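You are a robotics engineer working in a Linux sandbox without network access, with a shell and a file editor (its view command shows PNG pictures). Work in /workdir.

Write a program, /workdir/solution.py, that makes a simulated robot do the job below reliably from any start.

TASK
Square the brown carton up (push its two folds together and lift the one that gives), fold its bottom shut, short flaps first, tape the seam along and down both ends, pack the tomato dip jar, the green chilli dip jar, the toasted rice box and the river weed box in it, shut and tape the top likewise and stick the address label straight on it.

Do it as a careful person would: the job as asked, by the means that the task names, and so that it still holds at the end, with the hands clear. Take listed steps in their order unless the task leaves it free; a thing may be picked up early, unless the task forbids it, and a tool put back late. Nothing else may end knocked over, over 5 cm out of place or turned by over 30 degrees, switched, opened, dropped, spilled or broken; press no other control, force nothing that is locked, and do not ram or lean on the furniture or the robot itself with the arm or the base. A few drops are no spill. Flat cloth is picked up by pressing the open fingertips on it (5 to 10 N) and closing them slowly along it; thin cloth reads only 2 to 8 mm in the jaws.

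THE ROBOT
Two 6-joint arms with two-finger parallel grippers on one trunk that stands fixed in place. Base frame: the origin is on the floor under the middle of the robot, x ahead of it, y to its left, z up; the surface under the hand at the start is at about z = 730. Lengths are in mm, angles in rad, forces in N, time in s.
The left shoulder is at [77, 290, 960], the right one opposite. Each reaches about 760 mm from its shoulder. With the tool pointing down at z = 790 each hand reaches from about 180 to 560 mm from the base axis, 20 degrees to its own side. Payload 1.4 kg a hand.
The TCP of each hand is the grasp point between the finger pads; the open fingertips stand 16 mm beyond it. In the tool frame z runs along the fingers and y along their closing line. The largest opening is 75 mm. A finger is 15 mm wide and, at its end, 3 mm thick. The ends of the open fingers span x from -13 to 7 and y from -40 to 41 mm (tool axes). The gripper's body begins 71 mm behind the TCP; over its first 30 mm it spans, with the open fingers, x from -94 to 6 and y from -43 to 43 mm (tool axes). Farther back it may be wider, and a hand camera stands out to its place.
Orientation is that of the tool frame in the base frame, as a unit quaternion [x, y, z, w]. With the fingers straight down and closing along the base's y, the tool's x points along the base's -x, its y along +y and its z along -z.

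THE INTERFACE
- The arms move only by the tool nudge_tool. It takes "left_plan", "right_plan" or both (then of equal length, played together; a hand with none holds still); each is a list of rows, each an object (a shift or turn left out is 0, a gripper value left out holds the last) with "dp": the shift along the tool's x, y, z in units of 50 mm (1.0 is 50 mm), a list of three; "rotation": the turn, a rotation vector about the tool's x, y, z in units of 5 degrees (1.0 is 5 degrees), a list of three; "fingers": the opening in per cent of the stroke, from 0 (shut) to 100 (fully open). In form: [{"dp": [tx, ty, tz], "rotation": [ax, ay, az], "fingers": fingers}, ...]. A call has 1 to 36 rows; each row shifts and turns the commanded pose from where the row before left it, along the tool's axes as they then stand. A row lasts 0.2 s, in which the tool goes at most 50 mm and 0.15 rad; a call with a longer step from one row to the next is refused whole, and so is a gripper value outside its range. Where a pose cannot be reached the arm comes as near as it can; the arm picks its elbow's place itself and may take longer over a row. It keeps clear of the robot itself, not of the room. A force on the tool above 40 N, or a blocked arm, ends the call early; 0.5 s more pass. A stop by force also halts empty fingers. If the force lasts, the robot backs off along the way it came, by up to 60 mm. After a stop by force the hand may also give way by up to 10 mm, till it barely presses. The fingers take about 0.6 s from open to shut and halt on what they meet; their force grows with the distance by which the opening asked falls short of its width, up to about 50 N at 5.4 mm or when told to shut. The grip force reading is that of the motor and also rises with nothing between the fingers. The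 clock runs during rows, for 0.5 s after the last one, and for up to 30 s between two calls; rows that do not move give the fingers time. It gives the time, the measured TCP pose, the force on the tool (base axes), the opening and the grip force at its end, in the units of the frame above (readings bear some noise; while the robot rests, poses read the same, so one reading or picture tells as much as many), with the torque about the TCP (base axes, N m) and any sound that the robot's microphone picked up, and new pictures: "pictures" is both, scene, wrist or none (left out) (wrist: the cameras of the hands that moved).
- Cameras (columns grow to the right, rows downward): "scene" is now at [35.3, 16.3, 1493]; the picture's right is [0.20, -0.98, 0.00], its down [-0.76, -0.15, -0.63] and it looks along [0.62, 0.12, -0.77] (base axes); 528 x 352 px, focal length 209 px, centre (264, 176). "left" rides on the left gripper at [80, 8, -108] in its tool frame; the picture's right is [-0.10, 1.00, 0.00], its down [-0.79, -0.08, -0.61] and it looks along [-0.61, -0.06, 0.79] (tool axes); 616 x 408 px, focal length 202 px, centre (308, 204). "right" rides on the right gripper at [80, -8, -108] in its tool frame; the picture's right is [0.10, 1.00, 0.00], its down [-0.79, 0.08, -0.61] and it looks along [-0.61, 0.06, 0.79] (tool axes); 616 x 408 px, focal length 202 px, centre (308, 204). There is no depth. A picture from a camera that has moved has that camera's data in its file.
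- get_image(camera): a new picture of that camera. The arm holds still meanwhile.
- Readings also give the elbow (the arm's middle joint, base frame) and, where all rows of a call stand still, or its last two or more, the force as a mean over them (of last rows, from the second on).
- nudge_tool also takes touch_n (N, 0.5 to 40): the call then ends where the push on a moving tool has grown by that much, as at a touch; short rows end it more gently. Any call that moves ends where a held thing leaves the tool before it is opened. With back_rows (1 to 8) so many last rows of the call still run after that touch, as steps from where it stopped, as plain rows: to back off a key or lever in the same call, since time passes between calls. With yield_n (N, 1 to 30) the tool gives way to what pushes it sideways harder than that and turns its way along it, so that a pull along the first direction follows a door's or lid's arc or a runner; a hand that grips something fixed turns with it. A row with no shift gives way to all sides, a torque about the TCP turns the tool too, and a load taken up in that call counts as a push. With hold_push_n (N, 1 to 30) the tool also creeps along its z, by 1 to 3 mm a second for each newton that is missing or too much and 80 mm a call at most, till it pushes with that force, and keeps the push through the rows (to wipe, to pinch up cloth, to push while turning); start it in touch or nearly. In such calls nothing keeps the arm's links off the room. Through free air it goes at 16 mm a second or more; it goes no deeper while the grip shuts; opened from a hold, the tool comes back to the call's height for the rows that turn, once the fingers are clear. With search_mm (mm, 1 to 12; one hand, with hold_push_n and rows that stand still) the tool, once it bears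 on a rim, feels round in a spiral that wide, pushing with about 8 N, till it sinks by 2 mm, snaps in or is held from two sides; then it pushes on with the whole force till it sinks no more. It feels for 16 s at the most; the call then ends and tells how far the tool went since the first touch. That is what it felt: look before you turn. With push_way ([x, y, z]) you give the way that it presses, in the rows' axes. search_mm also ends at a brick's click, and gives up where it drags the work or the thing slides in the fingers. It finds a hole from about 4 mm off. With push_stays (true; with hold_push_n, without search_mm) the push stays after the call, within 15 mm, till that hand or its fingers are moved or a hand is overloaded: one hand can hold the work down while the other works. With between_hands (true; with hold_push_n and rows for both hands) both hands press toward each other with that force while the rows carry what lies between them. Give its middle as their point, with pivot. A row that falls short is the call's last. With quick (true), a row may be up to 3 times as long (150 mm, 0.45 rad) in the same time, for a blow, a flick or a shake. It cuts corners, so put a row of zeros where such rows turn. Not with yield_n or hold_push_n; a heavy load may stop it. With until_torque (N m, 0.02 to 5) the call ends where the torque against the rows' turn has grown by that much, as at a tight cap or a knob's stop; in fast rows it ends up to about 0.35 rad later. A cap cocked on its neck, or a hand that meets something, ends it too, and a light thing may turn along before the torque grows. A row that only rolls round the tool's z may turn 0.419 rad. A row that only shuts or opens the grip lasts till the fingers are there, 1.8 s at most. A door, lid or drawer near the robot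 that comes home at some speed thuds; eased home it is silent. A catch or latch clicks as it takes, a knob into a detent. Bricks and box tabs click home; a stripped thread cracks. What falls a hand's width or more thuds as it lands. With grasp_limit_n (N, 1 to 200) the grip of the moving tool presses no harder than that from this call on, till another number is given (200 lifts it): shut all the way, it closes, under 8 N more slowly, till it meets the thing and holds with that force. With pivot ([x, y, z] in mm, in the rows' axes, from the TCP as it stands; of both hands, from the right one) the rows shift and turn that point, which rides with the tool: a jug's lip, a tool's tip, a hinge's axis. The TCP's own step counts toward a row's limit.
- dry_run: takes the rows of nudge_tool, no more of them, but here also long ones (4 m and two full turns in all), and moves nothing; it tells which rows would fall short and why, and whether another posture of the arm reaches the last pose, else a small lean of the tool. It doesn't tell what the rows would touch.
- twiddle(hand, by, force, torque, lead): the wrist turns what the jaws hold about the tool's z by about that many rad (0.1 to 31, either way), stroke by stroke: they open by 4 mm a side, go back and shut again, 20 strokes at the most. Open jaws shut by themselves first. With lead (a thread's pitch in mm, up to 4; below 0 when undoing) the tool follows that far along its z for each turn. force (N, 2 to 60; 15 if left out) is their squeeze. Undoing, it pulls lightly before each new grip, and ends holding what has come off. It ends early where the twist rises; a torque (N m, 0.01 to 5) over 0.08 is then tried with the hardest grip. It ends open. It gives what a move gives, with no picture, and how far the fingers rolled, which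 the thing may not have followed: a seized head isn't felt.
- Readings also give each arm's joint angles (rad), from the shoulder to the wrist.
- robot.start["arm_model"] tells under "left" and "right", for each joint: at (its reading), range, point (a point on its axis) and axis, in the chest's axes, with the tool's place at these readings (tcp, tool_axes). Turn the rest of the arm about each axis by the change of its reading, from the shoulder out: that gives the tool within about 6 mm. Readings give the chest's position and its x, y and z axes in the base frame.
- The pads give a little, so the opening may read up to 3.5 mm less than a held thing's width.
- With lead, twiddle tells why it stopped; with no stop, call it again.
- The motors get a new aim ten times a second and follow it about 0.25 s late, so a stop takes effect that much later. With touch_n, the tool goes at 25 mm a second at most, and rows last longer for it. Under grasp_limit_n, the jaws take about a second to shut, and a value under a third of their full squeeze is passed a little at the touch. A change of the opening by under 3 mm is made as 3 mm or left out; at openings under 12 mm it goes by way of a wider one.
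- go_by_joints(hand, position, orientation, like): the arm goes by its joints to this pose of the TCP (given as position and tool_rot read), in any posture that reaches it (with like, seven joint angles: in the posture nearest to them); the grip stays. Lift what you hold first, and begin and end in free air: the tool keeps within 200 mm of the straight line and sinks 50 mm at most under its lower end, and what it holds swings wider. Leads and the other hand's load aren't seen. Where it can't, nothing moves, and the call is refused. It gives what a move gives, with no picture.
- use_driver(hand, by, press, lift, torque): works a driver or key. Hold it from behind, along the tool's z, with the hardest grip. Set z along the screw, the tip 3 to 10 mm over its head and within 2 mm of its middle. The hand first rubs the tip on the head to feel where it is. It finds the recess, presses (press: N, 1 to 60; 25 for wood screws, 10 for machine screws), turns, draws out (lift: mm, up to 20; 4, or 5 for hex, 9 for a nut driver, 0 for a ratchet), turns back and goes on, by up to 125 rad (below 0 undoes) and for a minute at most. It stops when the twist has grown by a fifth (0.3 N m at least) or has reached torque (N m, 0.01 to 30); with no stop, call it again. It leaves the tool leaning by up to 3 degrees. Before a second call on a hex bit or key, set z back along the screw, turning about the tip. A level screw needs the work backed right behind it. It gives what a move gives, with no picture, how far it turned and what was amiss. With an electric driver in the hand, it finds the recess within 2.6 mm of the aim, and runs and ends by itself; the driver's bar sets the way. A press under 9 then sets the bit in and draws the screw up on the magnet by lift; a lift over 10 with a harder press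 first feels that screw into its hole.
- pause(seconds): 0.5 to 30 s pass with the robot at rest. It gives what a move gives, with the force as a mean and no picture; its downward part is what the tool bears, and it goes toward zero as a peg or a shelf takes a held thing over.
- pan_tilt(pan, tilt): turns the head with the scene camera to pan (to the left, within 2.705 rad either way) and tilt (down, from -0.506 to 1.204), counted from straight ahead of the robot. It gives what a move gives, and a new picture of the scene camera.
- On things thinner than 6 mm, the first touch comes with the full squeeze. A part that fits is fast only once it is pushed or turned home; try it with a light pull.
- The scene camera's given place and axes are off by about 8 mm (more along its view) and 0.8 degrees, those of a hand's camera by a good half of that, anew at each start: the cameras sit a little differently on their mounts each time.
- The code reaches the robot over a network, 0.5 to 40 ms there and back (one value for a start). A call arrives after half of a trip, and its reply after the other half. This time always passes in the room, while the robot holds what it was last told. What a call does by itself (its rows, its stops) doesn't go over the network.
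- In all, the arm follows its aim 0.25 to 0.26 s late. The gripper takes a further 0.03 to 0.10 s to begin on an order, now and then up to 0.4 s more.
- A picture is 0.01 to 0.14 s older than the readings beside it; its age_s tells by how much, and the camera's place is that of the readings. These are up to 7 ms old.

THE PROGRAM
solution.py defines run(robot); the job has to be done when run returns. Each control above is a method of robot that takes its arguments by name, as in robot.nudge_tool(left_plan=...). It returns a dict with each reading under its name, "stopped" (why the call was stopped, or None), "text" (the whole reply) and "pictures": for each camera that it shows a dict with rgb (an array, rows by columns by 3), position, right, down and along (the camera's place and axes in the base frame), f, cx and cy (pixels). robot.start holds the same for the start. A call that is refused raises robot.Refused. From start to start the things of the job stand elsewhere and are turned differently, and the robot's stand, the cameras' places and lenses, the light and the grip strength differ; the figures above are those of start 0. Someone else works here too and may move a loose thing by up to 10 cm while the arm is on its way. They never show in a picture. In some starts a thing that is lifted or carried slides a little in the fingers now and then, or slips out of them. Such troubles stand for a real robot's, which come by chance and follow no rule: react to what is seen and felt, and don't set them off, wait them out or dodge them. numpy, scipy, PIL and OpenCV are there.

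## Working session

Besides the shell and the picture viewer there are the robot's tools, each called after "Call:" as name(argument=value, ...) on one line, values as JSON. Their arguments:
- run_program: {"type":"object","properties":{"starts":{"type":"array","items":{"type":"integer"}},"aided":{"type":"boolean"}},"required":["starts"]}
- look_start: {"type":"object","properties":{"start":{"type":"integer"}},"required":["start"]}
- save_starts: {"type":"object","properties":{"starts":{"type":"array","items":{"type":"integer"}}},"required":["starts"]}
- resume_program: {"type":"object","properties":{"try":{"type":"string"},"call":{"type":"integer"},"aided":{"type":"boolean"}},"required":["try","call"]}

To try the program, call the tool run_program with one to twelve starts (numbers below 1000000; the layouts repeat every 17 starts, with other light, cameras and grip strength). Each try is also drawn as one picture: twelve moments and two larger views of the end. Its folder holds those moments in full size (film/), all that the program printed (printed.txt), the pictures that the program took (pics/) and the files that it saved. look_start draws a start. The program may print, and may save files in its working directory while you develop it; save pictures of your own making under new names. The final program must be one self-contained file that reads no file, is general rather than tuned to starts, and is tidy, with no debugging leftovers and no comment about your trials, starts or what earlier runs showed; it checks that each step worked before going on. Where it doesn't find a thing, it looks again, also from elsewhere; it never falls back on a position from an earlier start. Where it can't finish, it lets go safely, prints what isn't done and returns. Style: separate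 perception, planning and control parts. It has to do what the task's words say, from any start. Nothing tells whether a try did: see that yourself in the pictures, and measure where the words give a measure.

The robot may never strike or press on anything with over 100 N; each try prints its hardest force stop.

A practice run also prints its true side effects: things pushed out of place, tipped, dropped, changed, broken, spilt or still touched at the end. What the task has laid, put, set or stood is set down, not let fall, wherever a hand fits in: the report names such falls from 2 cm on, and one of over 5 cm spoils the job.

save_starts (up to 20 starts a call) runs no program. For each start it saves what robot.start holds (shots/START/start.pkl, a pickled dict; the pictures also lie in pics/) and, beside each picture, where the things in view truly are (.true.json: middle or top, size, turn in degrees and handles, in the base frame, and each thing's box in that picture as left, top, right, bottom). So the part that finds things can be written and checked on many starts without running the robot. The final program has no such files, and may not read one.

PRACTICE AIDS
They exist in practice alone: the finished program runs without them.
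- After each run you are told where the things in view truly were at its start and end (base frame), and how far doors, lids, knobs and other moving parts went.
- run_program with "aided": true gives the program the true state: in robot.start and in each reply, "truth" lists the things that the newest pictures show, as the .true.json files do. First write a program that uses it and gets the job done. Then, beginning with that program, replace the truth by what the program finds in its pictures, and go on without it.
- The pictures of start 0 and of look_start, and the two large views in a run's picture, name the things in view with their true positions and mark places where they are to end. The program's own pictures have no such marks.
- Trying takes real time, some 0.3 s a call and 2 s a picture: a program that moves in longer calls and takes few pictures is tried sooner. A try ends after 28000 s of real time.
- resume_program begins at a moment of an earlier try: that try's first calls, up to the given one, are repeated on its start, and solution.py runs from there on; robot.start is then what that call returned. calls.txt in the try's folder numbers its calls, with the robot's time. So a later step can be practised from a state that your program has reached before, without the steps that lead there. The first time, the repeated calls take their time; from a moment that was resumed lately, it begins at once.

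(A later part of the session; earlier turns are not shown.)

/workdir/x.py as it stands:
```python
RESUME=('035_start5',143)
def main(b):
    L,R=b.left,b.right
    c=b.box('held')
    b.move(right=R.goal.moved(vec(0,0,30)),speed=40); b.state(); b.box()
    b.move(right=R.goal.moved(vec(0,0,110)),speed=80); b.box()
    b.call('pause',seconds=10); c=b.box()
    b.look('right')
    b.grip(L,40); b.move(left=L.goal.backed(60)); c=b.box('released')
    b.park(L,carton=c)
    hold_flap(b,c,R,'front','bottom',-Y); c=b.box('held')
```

```bash
cd /workdir; ls; wc -l src/*.py devh.py xlib.py x.py
```

```text
__pycache__
cal1.pkl
cal1.py
cal3.py
calib11.pkl
calib13.pkl
calib5.pkl
crop.py
devh.py
fake.py
kin.py
last.sh
lib.py
mk.sh
mont.py
old
pics
runs
shots
solution.py
src
start0
summ.py
things.pkl
view.py
x.py
xlib.py
  370 src/10_geometry.py
  261 src/20_perception.py
  169 src/30_planning.py
  214 src/40_control.py
  187 devh.py
   97 xlib.py
   11 x.py
 1309 total
```

```bash
cd /workdir; cat src/10_geometry.py
```

```text
import cv2
import numpy as np
from scipy.ndimage import map_coordinates
from scipy.spatial.transform import Rotation

# ======================================================================
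# Geometry: poses, the arm's kinematics and the shapes of the things
# ======================================================================

TABLE = 730.0
X, Y, Z = np.eye(3)


class Trouble(Exception):
    """A step did not work."""


def vec(*values):
    return np.array(values, float)


def norm(v):
    return np.linalg.norm(v, axis=-1)


def unit(v):
    return np.asarray(v, float) / norm(v)[..., None]


def cross(a, b):
    return a[..., [1, 2, 0]] * b[..., [2, 0, 1]] - a[..., [2, 0, 1]] * b[..., [1, 2, 0]]


def apply(R, v):
    v = np.asarray(v, float)
    return v @ R.T if R.ndim == 2 else (R @ v[..., None])[..., 0]


def about(axis, radians):
    """Rotations about one of the three coordinate axes."""
    R = np.zeros(np.shape(radians) + (3, 3))
    i, j = (axis + 1) % 3, (axis + 2) % 3
    R[..., axis, axis] = 1
    R[..., i, i] = R[..., j, j] = np.cos(radians)
    R[..., j, i] = np.sin(radians)
    R[..., i, j] = -R[..., j, i]
    return R


def rx(degrees):
    return about(0, np.radians(degrees))


def ry(degrees):
    return about(1, np.radians(degrees))


def rz(degrees):
    return about(2, np.radians(degrees))


def sin(degrees):
    return np.sin(np.radians(degrees))


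def cos(degrees):
    return np.cos(np.radians(degrees))


def exp_rot(v):
    return Rotation.from_rotvec(np.reshape(v, (-1, 3))).as_matrix().reshape(np.shape(v) + (3,))


def log_rot(R):
    return Rotation.from_matrix(R).as_rotvec()


def wrap(degrees, period=360):
    return (degrees + period / 2) % period - period / 2


def heading(v):
    return np.degrees(np.arctan2(v[..., 1], v[..., 0]))


def axes(z, x):
    """The frame whose z is given and whose x is nearest to the given one."""
    z = unit(z)
    x = unit(x - z * (x * z).sum(-1, keepdims=True))
    return np.stack(np.broadcast_arrays(x, cross(z, x), z), -1)


def down(yaw=0, pitch=0, roll=0):
    """Fingers down, pitched forward, headed by yaw and rolled about themselves."""
    return rz(yaw) @ ry(-pitch) @ np.diag([-1.0, 1, -1]) @ rz(roll)


def grid(*ranges):
    """All combinations of the values, as one flat array for each range."""
    return [g.ravel().astype(float) for g in np.meshgrid(*ranges, indexing="ij")]


class Pose:
    """A place and an orientation, or an array of them."""

    def __init__(self, p=(0, 0, 0), R=np.eye(3)):
        p, R = np.asarray(p, float), np.asarray(R, float)
        if p.shape[:-1] != R.shape[:-2]:
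            shape = np.broadcast_shapes(p.shape[:-1], R.shape[:-2])
            p, R = np.broadcast_to(p, shape + (3,)), np.broadcast_to(R, shape + (3, 3))
        self.p, self.R = p, R

    @staticmethod
    def stack(poses, axis=0):
        return Pose(np.stack(np.broadcast_arrays(*[pose.p for pose in poses]), axis),
                    np.stack(np.broadcast_arrays(*[pose.R for pose in poses]), axis))

    def __mul__(self, other):
        return Pose(self(other.p), self.R @ other.R)

    def __call__(self, points):
        return apply(self.R, points) + self.p

    def __getitem__(self, index):
        return Pose(self.p[index], self.R[index])

    def __len__(self):
        return len(self.p)

    def inverse(self):
        R = np.swapaxes(self.R, -1, -2)
        return Pose(-apply(R, self.p), R)

    def local(self, points):
        return apply(np.swapaxes(self.R, -1, -2), points - self.p)

    def moved(self, shift):
        return Pose(self.p + shift, self.R)

    def backed(self, distance):
        """Drawn back along its own z."""
        return self.moved(-distance * self.R[..., 2])

    def turned(self, R, centre):
        return Pose(centre + apply(R, self.p - centre), R @ self.R)

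    def towards(self, other, part):
        part = np.asarray(part, float)[..., None]
        return Pose(self.p + (other.p - self.p) * part,
                    self.R @ exp_rot(log_rot(self.R.T @ other.R) * part))

    def gap(self, other):
        """Distance in mm and angle in radians to another pose."""
        cosine = ((self.R * other.R).sum((-1, -2)) - 1) / 2
        return norm(other.p - self.p), np.arccos(np.clip(cosine, -1, 1))


def on_table(x, y, yaw, height=0.0):
    return Pose(np.stack(np.broadcast_arrays(x, y, TABLE + height), -1), rz(yaw))


FINGERTIP = vec(0, 0, 16)


def tip_pose(point, R, tip=FINGERTIP):
    """The tool pose that puts a point of the tool at a place."""
    return Pose(point - apply(R, tip), R)


class Chain:
    """An arm's kinematics as its motors tell them."""
    JOINTS = [0, 1, 3, 4, 5, 6]
    SHOULDER, UPPER, FORE, WRIST, HAND = 20.0, 264.0, vec(245, 0, 60), 74.0, vec(44, 0, 166.3)
    FOLDED_ELBOW = 2.55
    TOOL = np.array([[0.0, 0, 1], [0, 1, 0], [-1, 0, 0]])

    def __init__(self, name, model):
        self.side = 1 if name == "right" else -1
        self.base = vec(60, -300 * self.side, 960)
        self.low, self.high = np.array(model["range"])[self.JOINTS].T
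        self.high[2] = min(self.high[2], self.FOLDED_ELBOW)

    def links(self, q):
        """The tool's pose, and a point and the direction of each joint's axis."""
        q = np.moveaxis(q, -1, 0)
        yaw = about(2, self.side * q[0])
        upper = yaw @ about(1, q[1])
        fore = upper @ about(1, q[2] - np.pi / 2)
        link = fore @ about(1, q[3])
        wrist = link @ about(2, self.side * (np.pi / 2 - q[4]))
        tool = wrist @ about(0, self.side * q[5]) @ self.TOOL
        points = self.base + np.cumsum(np.stack(
            [0 * yaw[..., 0], self.SHOULDER * yaw[..., 0], self.UPPER * upper[..., 2],
             fore @ self.FORE, self.WRIST * link[..., 0], 0 * yaw[..., 0]], -2), -2)
        directions = np.stack([self.side * yaw[..., 2], yaw[..., 1], yaw[..., 1], yaw[..., 1],
                               -self.side * link[..., 2], self.side * wrist[..., 0]], -2)
        return Pose(points[..., 5, :] + tool @ self.HAND, tool), points, directions

    def forward(self, q):
        return self.links(q)[0]

    def inverse(self, pose):
        """Joint angles for poses, regardless of their ranges, and the reach that is to spare."""
        wrist = pose(-self.HAND) - self.base
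        yaw = np.arctan2(wrist[..., 1], wrist[..., 0])
        R = about(2, -yaw) @ pose.R @ self.TOOL.T
        pitch = np.arctan2(-R[..., 2, 0], R[..., 0, 0])
        swing = np.arcsin(np.clip(R[..., 1, 0], -1, 1))
        roll = np.arctan2(-R[..., 1, 2], R[..., 1, 1])
        ahead = norm(wrist[..., :2]) - self.SHOULDER - self.WRIST * np.cos(pitch)
        up = wrist[..., 2] + self.WRIST * np.sin(pitch)
        span, fore = np.hypot(ahead, up), norm(self.FORE)
        bend = np.arccos(np.clip((span ** 2 - self.UPPER ** 2 - fore ** 2) / (2 * self.UPPER * fore), -1, 1))
        shoulder = np.arctan2(ahead, up) - np.arctan2(fore * np.sin(bend), self.UPPER + fore * np.cos(bend))
        elbow = bend + np.arctan2(self.FORE[2], self.FORE[0])
        q = [self.side * yaw, shoulder, elbow, pitch - shoulder - elbow + np.pi / 2,
             np.pi / 2 - self.side * swing, self.side * roll]
        return np.stack(q, -1), self.UPPER + fore - span


class ArmModel:
    """The true arm: the chain with its calibration, its flex and its camera's mount."""
    STIFFNESS = vec(80, 80, 80, 10.5, 10.5, 10.5)
    FLEX = 0.15 / STIFFNESS
    GIVE = 1 / STIFFNESS + FLEX
    SAG = np.radians([0, 0.3, 0.4, 1.0, 1.0, 0])
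    SPREAD = np.concatenate([np.radians([0.6, 0.5, 0.9, 3.5, 2.5, 1.3]), [20] * 3,
                             [4] * 3, np.radians([0.6] * 3)])

    def __init__(self, chain, mount):
        self.chain, self.given_mount = chain, mount
        self.calibration = np.zeros(15)

    def sag(self, q):
        tool, points, directions = self.chain.links(q)
        hand, forearm = tool((-40, 0, -110))[..., None, :], points[..., 2:4, :].mean(-2, keepdims=True)
        lever = -cross(directions, hand - points)[..., 2]
        lever[..., :3] -= cross(directions, forearm - points)[..., :3, 2]
        return self.SAG * lever / 300

    def true_joints(self, q_read):
        return q_read + self.calibration[:6] + self.sag(q_read)

    def read_joints(self, q):
        return q - self.calibration[:6] - self.sag(q)

    def links(self, q):
        tool, points, directions = self.chain.links(q)
        shift = self.calibration[6:9]
        return tool.moved(shift), points + shift, directions

    def forward(self, q):
        return self.links(q)[0]

    def inverse(self, pose):
        """Joint angles for poses, and how far (rad) they stay within the arm's limits."""
        q, spare = self.chain.inverse(pose.moved(-self.calibration[6:9]))
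        return q, np.minimum(self.margin(q), spare / 80)

    def margin(self, q):
        offset = self.calibration[:6]
        return np.minimum(q - self.chain.low - np.maximum(offset, 0),
                          self.chain.high + np.minimum(offset, 0) - q).min(-1)

    def torques(self, q, force, at=(0, 0, 0)):
        """Joint torques with which a point of the tool exerts a force."""
        tool, points, directions = self.links(q)
        return cross(directions, tool(at)[..., None, :] - points) @ np.asarray(force, float) / 1000

    def stiffness(self, q, at):
        """Force per mm at a point of the tool."""
        levers = self.torques(q, np.eye(3), at)
        return np.linalg.inv(1000 * levers.T @ (levers * self.GIVE[:, None]))

    def mount(self, calibration=None):
        c = self.calibration if calibration is None else calibration
        return self.given_mount * Pose(c[9:12], exp_rot(c[12:15]))

    def camera(self, q_sagged, calibration):
        tool = self.chain.forward(q_sagged + calibration[:6]).moved(calibration[6:9])
        return tool * self.mount(calibration)


class Solid:
    """A box, or an upright cylinder, about the origin of its pose."""

    def __init__(self, pose, size, cylinder=False):
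        self.pose, self.half, self.cylinder = pose, vec(*size) / 2, cylinder

    def placed(self, pose):
        return Solid(pose * self.pose, 2 * self.half, self.cylinder)

    def distance(self, points):
        local = np.abs(self.pose.local(points))
        if self.cylinder:
            local[..., 0], local[..., 1] = np.hypot(local[..., 0], local[..., 1]), 0
        beyond = local - self.half
        return norm(np.maximum(beyond, 0)) + np.minimum(beyond.max(-1), 0)

    def balls(self, spacing=30):
        """Balls (x, y, z, radius) that stand in for the solid while it is carried."""
        radius = min(self.half.min(), spacing / 2)
        points = np.column_stack(grid(*[np.linspace(radius - h, h - radius, 1 + int(np.ceil(
            2 * (h - radius) / spacing))) for h in self.half]))
        if self.cylinder:
            points[:, :2] *= np.minimum(1, (self.half[0] - radius) / (norm(points[:, :2]) + 1e-6))[:, None]
        return np.column_stack([self.pose(points), np.full(len(points), radius)])


class Carton:
    """The carton's shape. Its frame lies in the middle of the squared walls: x runs
    from the left wall to the right, y from the bottom to the top, z from front to back."""
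    LENGTH, WIDTH, CARD, FLAP = 210.0, 150.0, 3.5, 75.0
    HINGE = {"front": 48.0, "right": 44.5, "back": 48.0, "left": 44.5}
    ENDS = {"bottom": -1, "top": 1}
    HALF = vec(LENGTH / 2 + CARD, 48 + CARD / 2, WIDTH / 2 + CARD)

    def __init__(self, pose, shear=90.0):
        self.pose, self.shear = pose, shear
        self.flaps = {(wall, end): 0.0 for wall in self.HINGE for end in self.ENDS}

    def copy(self, pose=None, shear=None):
        other = Carton(self.pose if pose is None else pose, self.shear if shear is None else shear)
        other.flaps = dict(self.flaps)
        return other

    def corners(self):
        """The four upright creases: front left, front right, back right, back left."""
        a, b = vec(-self.LENGTH / 2, 0, -self.WIDTH / 2), vec(self.LENGTH / 2, 0, -self.WIDTH / 2)
        side = self.WIDTH * vec(cos(self.shear), 0, sin(self.shear))
        return [a, b, b + side, a + side]

    def wall(self, name):
        """A wall's frame in the carton's: x along it, y up it, z inward. Also its length."""
        corners, i = self.corners(), list(self.HINGE).index(name)
        a, b = corners[i], corners[(i + 1) % 4]
        R = axes(cross(b - a, Y), b - a)
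        return Pose((a + b) / 2 - R[:, 2] * self.CARD / 2, R), norm(b - a)

    def flap(self, name, end, angle=None):
        """A flap's frame in the carton's: at its hinge, y out along it, z to its inner face."""
        angle = self.flaps[name, end] if angle is None else angle
        sign = self.ENDS[end]
        hinge = Pose((0, sign * self.HINGE[name], 0), rz(90 - 90 * sign) @ rx(angle))
        return self.wall(name)[0] * hinge

    def panels(self):
        """The twelve boards as solids in the carton's frame."""
        panels = {}
        for name, hinge in self.HINGE.items():
            frame, length = self.wall(name)
            panels[name, "wall"] = Solid(frame, (length, 2 * hinge, self.CARD))
            for end in self.ENDS:
                panels[name, end] = Solid(self.flap(name, end) * Pose((0, self.FLAP / 2, 0)),
                                          (length - 2 * self.CARD, self.FLAP, self.CARD))
        return panels

    def solids(self):
        return [panel.placed(self.pose) for panel in self.panels().values()]


class Gun:
    """The tape gun. Its frame is under its middle as it lies, x toward its head."""
    ROLL, ROLL_RADIUS = vec(41, 10, 29), 52.5
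    ROLLER, ROLLER_RADIUS = vec(142, -50, 29), 12.0
    HANDLE = vec(-87, -16, 29)
    WEIGHT, BALANCE = 4.3, vec(30, -5, 25)
    SOLIDS = [Solid(Pose(ROLL), (105, 105, 56), True), Solid(Pose(HANDLE), (134, 22, 36)),
              Solid(Pose(ROLLER), (24, 24, 56), True), Solid(Pose((118, -26, 29), rz(-55)), (50, 20, 56)),
              Solid(Pose((0, -3, 3)), (70, 50, 6))]
```

```bash
cd /workdir; cat src/30_planning.py src/40_control.py
```

```text
# ======================================================================
# Planning
# ======================================================================

def hand_balls(opening):
    """Balls (x, y, z, radius) that fill the gripper, in the tool's frame; fingertips first."""
    balls = []
    for z, xs, out, radius in ((13, (-9, 2), 1.5, 3), (4, (-14, -6, 2), 1.5, 4), (-10, (-25, -12, 0), 2, 6),
                               (-28, (-44, -24, -3), 5, 9), (-55, (-80, -57, -33, -8), 11, 14)):
        balls += [(x, side * (opening / 2 + out), z, radius) for side in (1, -1) for x in xs]
    balls += [(x, y, -84, 16) for x in (-80, -56, -32, -8) for y in (-29, 0, 29)]
    balls += [(-44, 0, z, 31) for z in (-115, -140, -170)]
    balls += [(x, 0, -118, 10) for x in (0, 25, 50)] + [(86, 0, -116, 24)]
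    return np.array(balls, float)


TIP_BALLS, FINGER_BALLS = 10, 22
ARM_RADII = vec(34, 44, 36, 36, 38, 40, 58, 42, 42)


def body_balls(model, q, opening, held=None):
    """Centres and radii of the balls that fill an arm and what it holds."""
    tool, points, directions = model.links(q)
    hand = hand_balls(opening)
    hand = hand if held is None else np.vstack([hand, held])
    centres = tool.p[..., None, :] + hand[:, :3] @ np.swapaxes(tool.R, -1, -2)
    shoulder, elbow, wrist, swivel = np.moveaxis(points[..., 1:5, :], -2, 0)
    arm = [swivel - 68 * model.chain.side * directions[..., 4, :]]
    arm += [wrist + (elbow - wrist) * part for part in (0, 0.2, 0.4, 0.6, 0.8, 1)]
    arm += [elbow + (shoulder - elbow) * part for part in (0.3, 0.6)]
    return np.concatenate([centres, np.stack(arm, -2)], -2), np.concatenate([hand[:, 3], ARM_RADII])


def distance_to(solids, centres, radii):
    """The least distance of each set of balls from some solids."""
    least = np.full(centres.shape[:-2], 200.0)
    low, high = centres.min(tuple(range(centres.ndim - 1))), centres.max(tuple(range(centres.ndim - 1)))
    for solid in solids:
        reach = np.abs(solid.pose.R) @ solid.half + 120
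        if (solid.pose.p + reach > low).all() and (solid.pose.p - reach < high).all():
            least = np.minimum(least, (solid.distance(centres) - radii).min(-1))
    return least


def distance_between(first, second):
    """The least distance between two sets of balls."""
    (a, a_radii), (b, b_radii) = first, second
    squares = (a ** 2).sum(-1)[..., None] + (b ** 2).sum(-1)[..., None, :] - 2 * a @ np.swapaxes(b, -1, -2)
    return (np.sqrt(np.maximum(squares, 0)) - a_radii[:, None] - b_radii).min((-1, -2))


class Space:
    """The room as one arm finds it.

    The whole arm keeps off the solids, and off the balls of the other arm. The first
    few balls of the fingers, and what the hand holds, may touch what is near."""
    FLOOR = Solid(Pose((900, 0, TABLE - 100)), (1400, 2400, 200))
    BODY = [Solid(Pose((-20, 0, 868)), (390, 1000, 56)), Solid(Pose((0, 0, 1200)), (80, 80, 620), True)]

    def __init__(self, model, opening, solids, near=(), other=None, held=None, free_balls=TIP_BALLS):
        self.model, self.opening, self.other, self.held = model, opening, other, held
        self.solids, self.near, self.free_balls = [*self.BODY, *solids], list(near), free_balls

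    def balls(self, q):
        return body_balls(self.model, q, self.opening, self.held)

    def clearance(self, q):
        centres, radii = self.balls(q)
        least = distance_to(self.solids, centres, radii)
        if self.near:
            rest = np.r_[self.free_balls:len(hand_balls(0)), -len(ARM_RADII):0]
            least = np.minimum(least, distance_to(self.near, centres[..., rest, :], radii[rest]))
        if self.other is not None:
            least = np.minimum(least, distance_between((centres, radii), self.other) - 10)
        return least

    def rate(self, paths, enough=15.0, supple=0.25):
        """Merit of each row of tool poses: 1 if roomy, under 0 if it collides or is out of reach."""
        q, margin = self.model.inverse(paths)
        merit = np.minimum(margin.min(1) / supple, 1)
        merit[np.abs(np.diff(q, axis=1)).max((1, 2), initial=0) > 2.0] = -1
        for part in np.array_split(np.nonzero(merit > 0)[0], 1 + (merit > 0).sum() * q.shape[1] // 400):
            if len(part):
                merit[part] = np.minimum(merit[part], self.clearance(q[part]).min(1) / enough)
        return merit

    def best(self, paths, cost=0.0, **options):
        """The index of the best of several paths."""
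        merit = self.rate(paths, **options)
        if merit.max() <= 0:
            raise Trouble("no way for the hand was found")
        return int(np.argmax(np.where(merit > 0, merit - cost, -np.inf)))

    def passable(self, a, b, floor):
        count = 2 + int(np.abs((b - a) * vec(500, 500, 400, 260, 200, 110)).sum() / 22)
        q = np.linspace(a, b, count)
        return (self.clearance(q) >= floor(q)).all()

    def route(self, start, goal):
        """Joint waypoints from start to goal through free air, with room to spare if there is any."""
        try:
            return self.route_with(18.0, start, goal)
        except Trouble:
            return self.route_with(6.0, start, goal)

    def route_with(self, margin, start, goal):
        ends = np.array([start, goal])
        places, slack = self.model.forward(ends), np.minimum(self.clearance(ends), margin) - 1.5

        def floor(q):
            length, angle = places.gap(self.model.forward(q)[:, None])
            return np.minimum(margin, (slack + 0.1 * (length + 100 * angle)).min(1))

        if self.passable(start, goal, floor):
            return [goal]
        outs, ins = self.escapes(start, floor), self.escapes(goal, floor)
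        ways = sorted(([start, a, b, goal] for a in outs for b in ins), key=lambda way: norm(np.diff(way, axis=0)).sum())
        for way in ways:
            if self.passable(way[1], way[2], floor):
                return self.shortened(way, floor)
        way = self.grow_trees(*[max(side, key=lambda q: self.clearance(q)) for side in (outs, ins)], floor)
        return self.shortened([start, *way, goal], floor)

    def escapes(self, q, floor):
        """A posture itself, and those that are freely reached from it by backing and rising."""
        pose = self.model.forward(q)
        back, up = vec((0, 60, 40, 0, 60, 0), (70, 0, 70, 140, 140, 220))
        joints, margin = self.model.inverse(pose.backed(back[:, None]).moved(up[:, None] * Z))
        return [q] + [other for other in joints[margin > 0.03] if self.passable(q, other, floor)]

    def grow_trees(self, start, goal, floor):
        trees, random = [([start], [None]), ([goal], [None])], np.random.default_rng(0)
        low = np.maximum(np.minimum(start, goal) - 0.9, self.model.chain.low + 0.1)
        high = np.minimum(np.maximum(start, goal) + 0.9, self.model.chain.high - 0.1)

        def extend(tree, target, step):
            nodes, parents = tree
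            i = int(np.argmin(norm(np.array(nodes) - target)))
            q = nodes[i] + (target - nodes[i]) * min(1, step / (norm(target - nodes[i]) + 1e-9))
            if not self.passable(nodes[i], q, floor):
                return False
            nodes.append(q)
            parents.append(i)
            return True

        def branch(tree):
            i, way = len(tree[0]) - 1, []
            while i is not None:
                way.append(tree[0][i])
                i = tree[1][i]
            return way

        for n in range(600):
            one, other = trees[n % 2], trees[1 - n % 2]
            target = random.uniform(low, high)
            if n % 4 < 2:
                target = np.clip(random.normal(one[0][random.integers(len(one[0]))], 0.25), low, high)
            if extend(one, target, 0.4) and extend(other, one[0][-1], 9):
                return branch(trees[0])[::-1] + branch(trees[1])[1:]
        raise Trouble("no free way for the arm was found")

    def shortened(self, way, floor):
        short, i = [], 0
        while i < len(way) - 1:
            i = next(j for j in range(len(way) - 1, i, -1) if j == i + 1 or self.passable(way[i], way[j], floor))
            short.append(way[i])
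        return short


# ======================================================================
# Control
# ======================================================================

class Arm:
    """One arm's state: what it was told, and where it truly is."""

    def __init__(self, name, start):
        self.name = name
        chain = Chain(name, start["arm_model"][name])
        reading = self.reading(start)
        self.model = ArmModel(chain, reading.inverse() * View(name, start["pictures"][name]).given)
        self.read(start)
        self.fingers = 100 * min(1, self.width / 75)
        self.load, self.held = (0.0, np.zeros(3)), None
        self.forget_command()

    def reading(self, reply):
        rotation = Rotation.from_quat(reply[self.name + "_tool_rot"]).as_matrix()
        return Pose(reply[self.name + "_position"], rotation)

    def read(self, reply):
        chain = self.model.chain
        q = np.array(reply[self.name + "_joint angles"])[chain.JOINTS]
        self.read_pose = self.reading(reply)
        self.q_read = q + np.clip(chain.inverse(self.read_pose)[0] - q, -0.001, 0.001)
        self.force = np.array(reply[self.name + "_ft_force"], float)
        self.width = reply[self.name + "_grip_width"]

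    def forget_command(self):
        """Take the arm's present place for its command."""
        self.command, self.q_command = self.read_pose, self.q_read
        self.q_goal = self.model.true_joints(self.q_read)
        self.lead = np.zeros(6)
        self.trim = np.zeros(6)

    def carrying(self, q):
        """How far the joints must lead to bear what the hand holds."""
        weight, at = self.load
        return self.model.torques(q, weight * Z, at) * self.model.GIVE if weight else 0

    @property
    def q_flexed(self):
        """The read joints, with the links' flex under the present load."""
        model = self.model
        load = (self.q_command - self.q_read) * model.STIFFNESS
        load -= np.clip(load, -0.04 * model.STIFFNESS ** 0.6, 0.04 * model.STIFFNESS ** 0.6)
        return self.q_read + model.sag(self.q_read) - load * model.FLEX

    @property
    def q(self):
        return self.q_flexed + self.model.calibration[:6]

    @property
    def pose(self):
        return self.model.forward(self.q)

    @property
    def goal(self):
        return self.model.forward(self.q_goal)

    @property
    def lag(self):
        """From where the tool is to where it should be."""
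        return self.goal.p - self.pose.p


class Go:
    """A waypoint: a pose or joint angles, the opening in mm, and a force to exert."""

    def __init__(self, to=None, opening=None, push=None, at=FINGERTIP):
        self.to, self.opening, self.push, self.at = to, opening, push, at


class Rig:
    """Moves the arms in true coordinates and takes calibrated pictures."""

    def __init__(self, robot):
        self.robot = robot
        self.left, self.right = Arm("left", robot.start), Arm("right", robot.start)
        self.arms = {"left": self.left, "right": self.right}
        self.calibration = Calibration({name: arm.model for name, arm in self.arms.items()})

    def call(self, control, **arguments):
        try:
            reply = getattr(self.robot, control)(**arguments)
        except self.robot.Refused as refusal:
            raise Trouble(f"the robot refused a call: {refusal}") from None
        if "left_position" in reply:
            for arm in self.arms.values():
                arm.read(reply)
        return reply

    def look(self, camera):
        view = View(camera, self.call("get_image", camera=camera)["pictures"][camera])
        if camera in self.arms:
            arm = self.arms[camera]
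            view.q, view.tool, view.opening = arm.q_flexed, arm.pose, arm.width
        view.pose = self.calibration.camera(view)
        return view

    def move(self, left=None, right=None, speed=150, spin=0.6, rest=0, **options):
        """Lead one or both arms through waypoints together. Returns why it stopped, if it did."""
        ways = {arm: way if isinstance(way, list) else [way]
                for arm, way in ((self.left, left), (self.right, right)) if way is not None}
        steps = {arm: [(arm.q_goal, arm.lead, arm.fingers)] for arm in ways}
        for i in range(max(map(len, ways.values()))):
            legs = {arm: way[i] if i < len(way) else Go() for arm, way in ways.items()}
            legs = {arm: leg if isinstance(leg, Go) else Go(leg) for arm, leg in legs.items()}
            count = max(self.rows_needed(arm, steps[arm][-1], leg, speed / 5, spin / 5)
                        for arm, leg in legs.items())
            for arm, leg in legs.items():
                steps[arm] += self.interpolate(arm, steps[arm][-1], leg, count)
        steps = {arm: rows[1:] + rows[-1:] * rest for arm, rows in steps.items()}
        for first in range(0, len(next(iter(steps.values()))), 36):
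            stopped = self.play({arm: rows[first:first + 36] for arm, rows in steps.items()}, options)
            if stopped:
                return stopped
        return None

    @staticmethod
    def lead_for(arm, q, leg, lead):
        if leg.push is None:
            return lead
        return arm.model.torques(q, leg.push, leg.at) * arm.model.GIVE

    @staticmethod
    def joints_along(arm, q, leg, parts):
        if leg.to is None:
            return np.tile(q, (len(parts), 1))
        if isinstance(leg.to, np.ndarray):
            return q + (leg.to - q) * parts[:, None]
        joints, margin = arm.model.inverse(arm.model.forward(q).towards(leg.to, parts))
        if margin[parts > 0].min() < -0.08:
            raise Trouble(f"the {arm.name} hand cannot reach a place")
        return joints

    def rows_needed(self, arm, before, leg, shift, angle):
        q, lead, _ = before
        parts = np.linspace(0, 1, 9)
        joints = self.joints_along(arm, q, leg, parts)
        joints = joints + lead + (self.lead_for(arm, joints, leg, lead) - lead) * parts[:, None]
        poses = arm.model.forward(joints)
        length, turned = 8 * np.max(poses[:-1].gap(poses[1:]), 1)
        swing = 8 * np.abs(np.diff(joints, axis=0)).max()
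        return max(1, int(np.ceil(max(length / shift, turned / angle, swing / 0.25) - 1e-6)))

    def interpolate(self, arm, before, leg, count):
        q, lead, fingers = before
        if leg.opening is not None:
            fingers = float(np.clip(leg.opening / 0.75, 0, 100))
        parts = np.arange(1, count + 1) / count
        joints = self.joints_along(arm, q, leg, parts)
        leads = lead + (self.lead_for(arm, joints, leg, lead) - lead) * parts[:, None]
        return [(q, lead, fingers) for q, lead in zip(joints, leads)]

    def play(self, steps, options):
        plans, ends = {}, {}
        for arm, rows in steps.items():
            plan, command, fingers, chain = [], arm.command, arm.fingers, arm.model.chain
            for q, lead, opening in rows:
                q_command = np.clip(arm.model.read_joints(q) + lead + arm.carrying(q) + arm.trim,
                                    chain.low + 0.003, chain.high - 0.003)
                pose = chain.forward(q_command)
                length, angle = command.gap(pose)
                pose = command.towards(pose, min(1, 49 / (length + 1e-6), 0.148 / (angle + 1e-6)))
                step = command.inverse() * pose
                plan.append({"dp": (step.p / 50).tolist(),
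                             "rotation": (np.degrees(log_rot(step.R)) / 5).tolist()})
                if opening != fingers:
                    plan[-1]["fingers"] = fingers = opening
                command = pose
            plans[arm.name + "_plan"], ends[arm] = plan, (command, q_command, *rows[-1])
        reply = self.call("nudge_tool", **plans, **options)
        stopped = reply["stopped"] or ("out of reach" if "out of reach" in reply["text"] else None)
        for arm, end in ends.items():
            arm.command, arm.q_command, arm.q_goal, arm.lead, arm.fingers = end
            if stopped:
                arm.forget_command()
        return stopped

    def settle(self, *arms, within=1.0, tries=3):
        """In free air, make up for friction and load till the tools are at their goals."""
        for _ in range(tries):
            late = [arm for arm in arms if np.linalg.norm(arm.lag) > within]
            if not late:
                return
            for arm in late:
                arm.trim = np.clip(arm.trim + 0.9 * (arm.q_goal - arm.q), -0.2, 0.2)
            self.move(**{arm.name: Go() for arm in late})

    def steer(self, ways, within=5.0, most=16.0, tries=3, speed=70):
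        """Go through waypoints under load, pushing harder wherever a tool trails.

        Returns whether the tools got to the last of them."""
        extra = {arm: np.zeros(3) for arm in ways}
        for legs in zip(*ways.values()):
            for _ in range(tries):
                pushes = {arm: leg.push + extra[arm] for arm, leg in zip(ways, legs)}
                pushes = {arm: push * min(1, most / (norm(push) + 1e-6)) for arm, push in pushes.items()}
                self.move(speed=speed, **{arm.name: Go(leg.to, leg.opening, pushes[arm], leg.at)
                                          for arm, leg in zip(ways, legs)})
                lags = {arm: arm.goal(leg.at) - arm.pose(leg.at) for arm, leg in zip(ways, legs)}
                for arm, leg in zip(ways, legs):
                    extra[arm] = pushes[arm] - leg.push + 0.7 * arm.model.stiffness(arm.q, leg.at) @ lags[arm]
                there = max(map(norm, lags.values())) < within
                if there:
                    break
        return there

    def grip(self, arm, opening, **options):
        return self.move(**{arm.name: Go(opening=opening)}, rest=1, **options)
```

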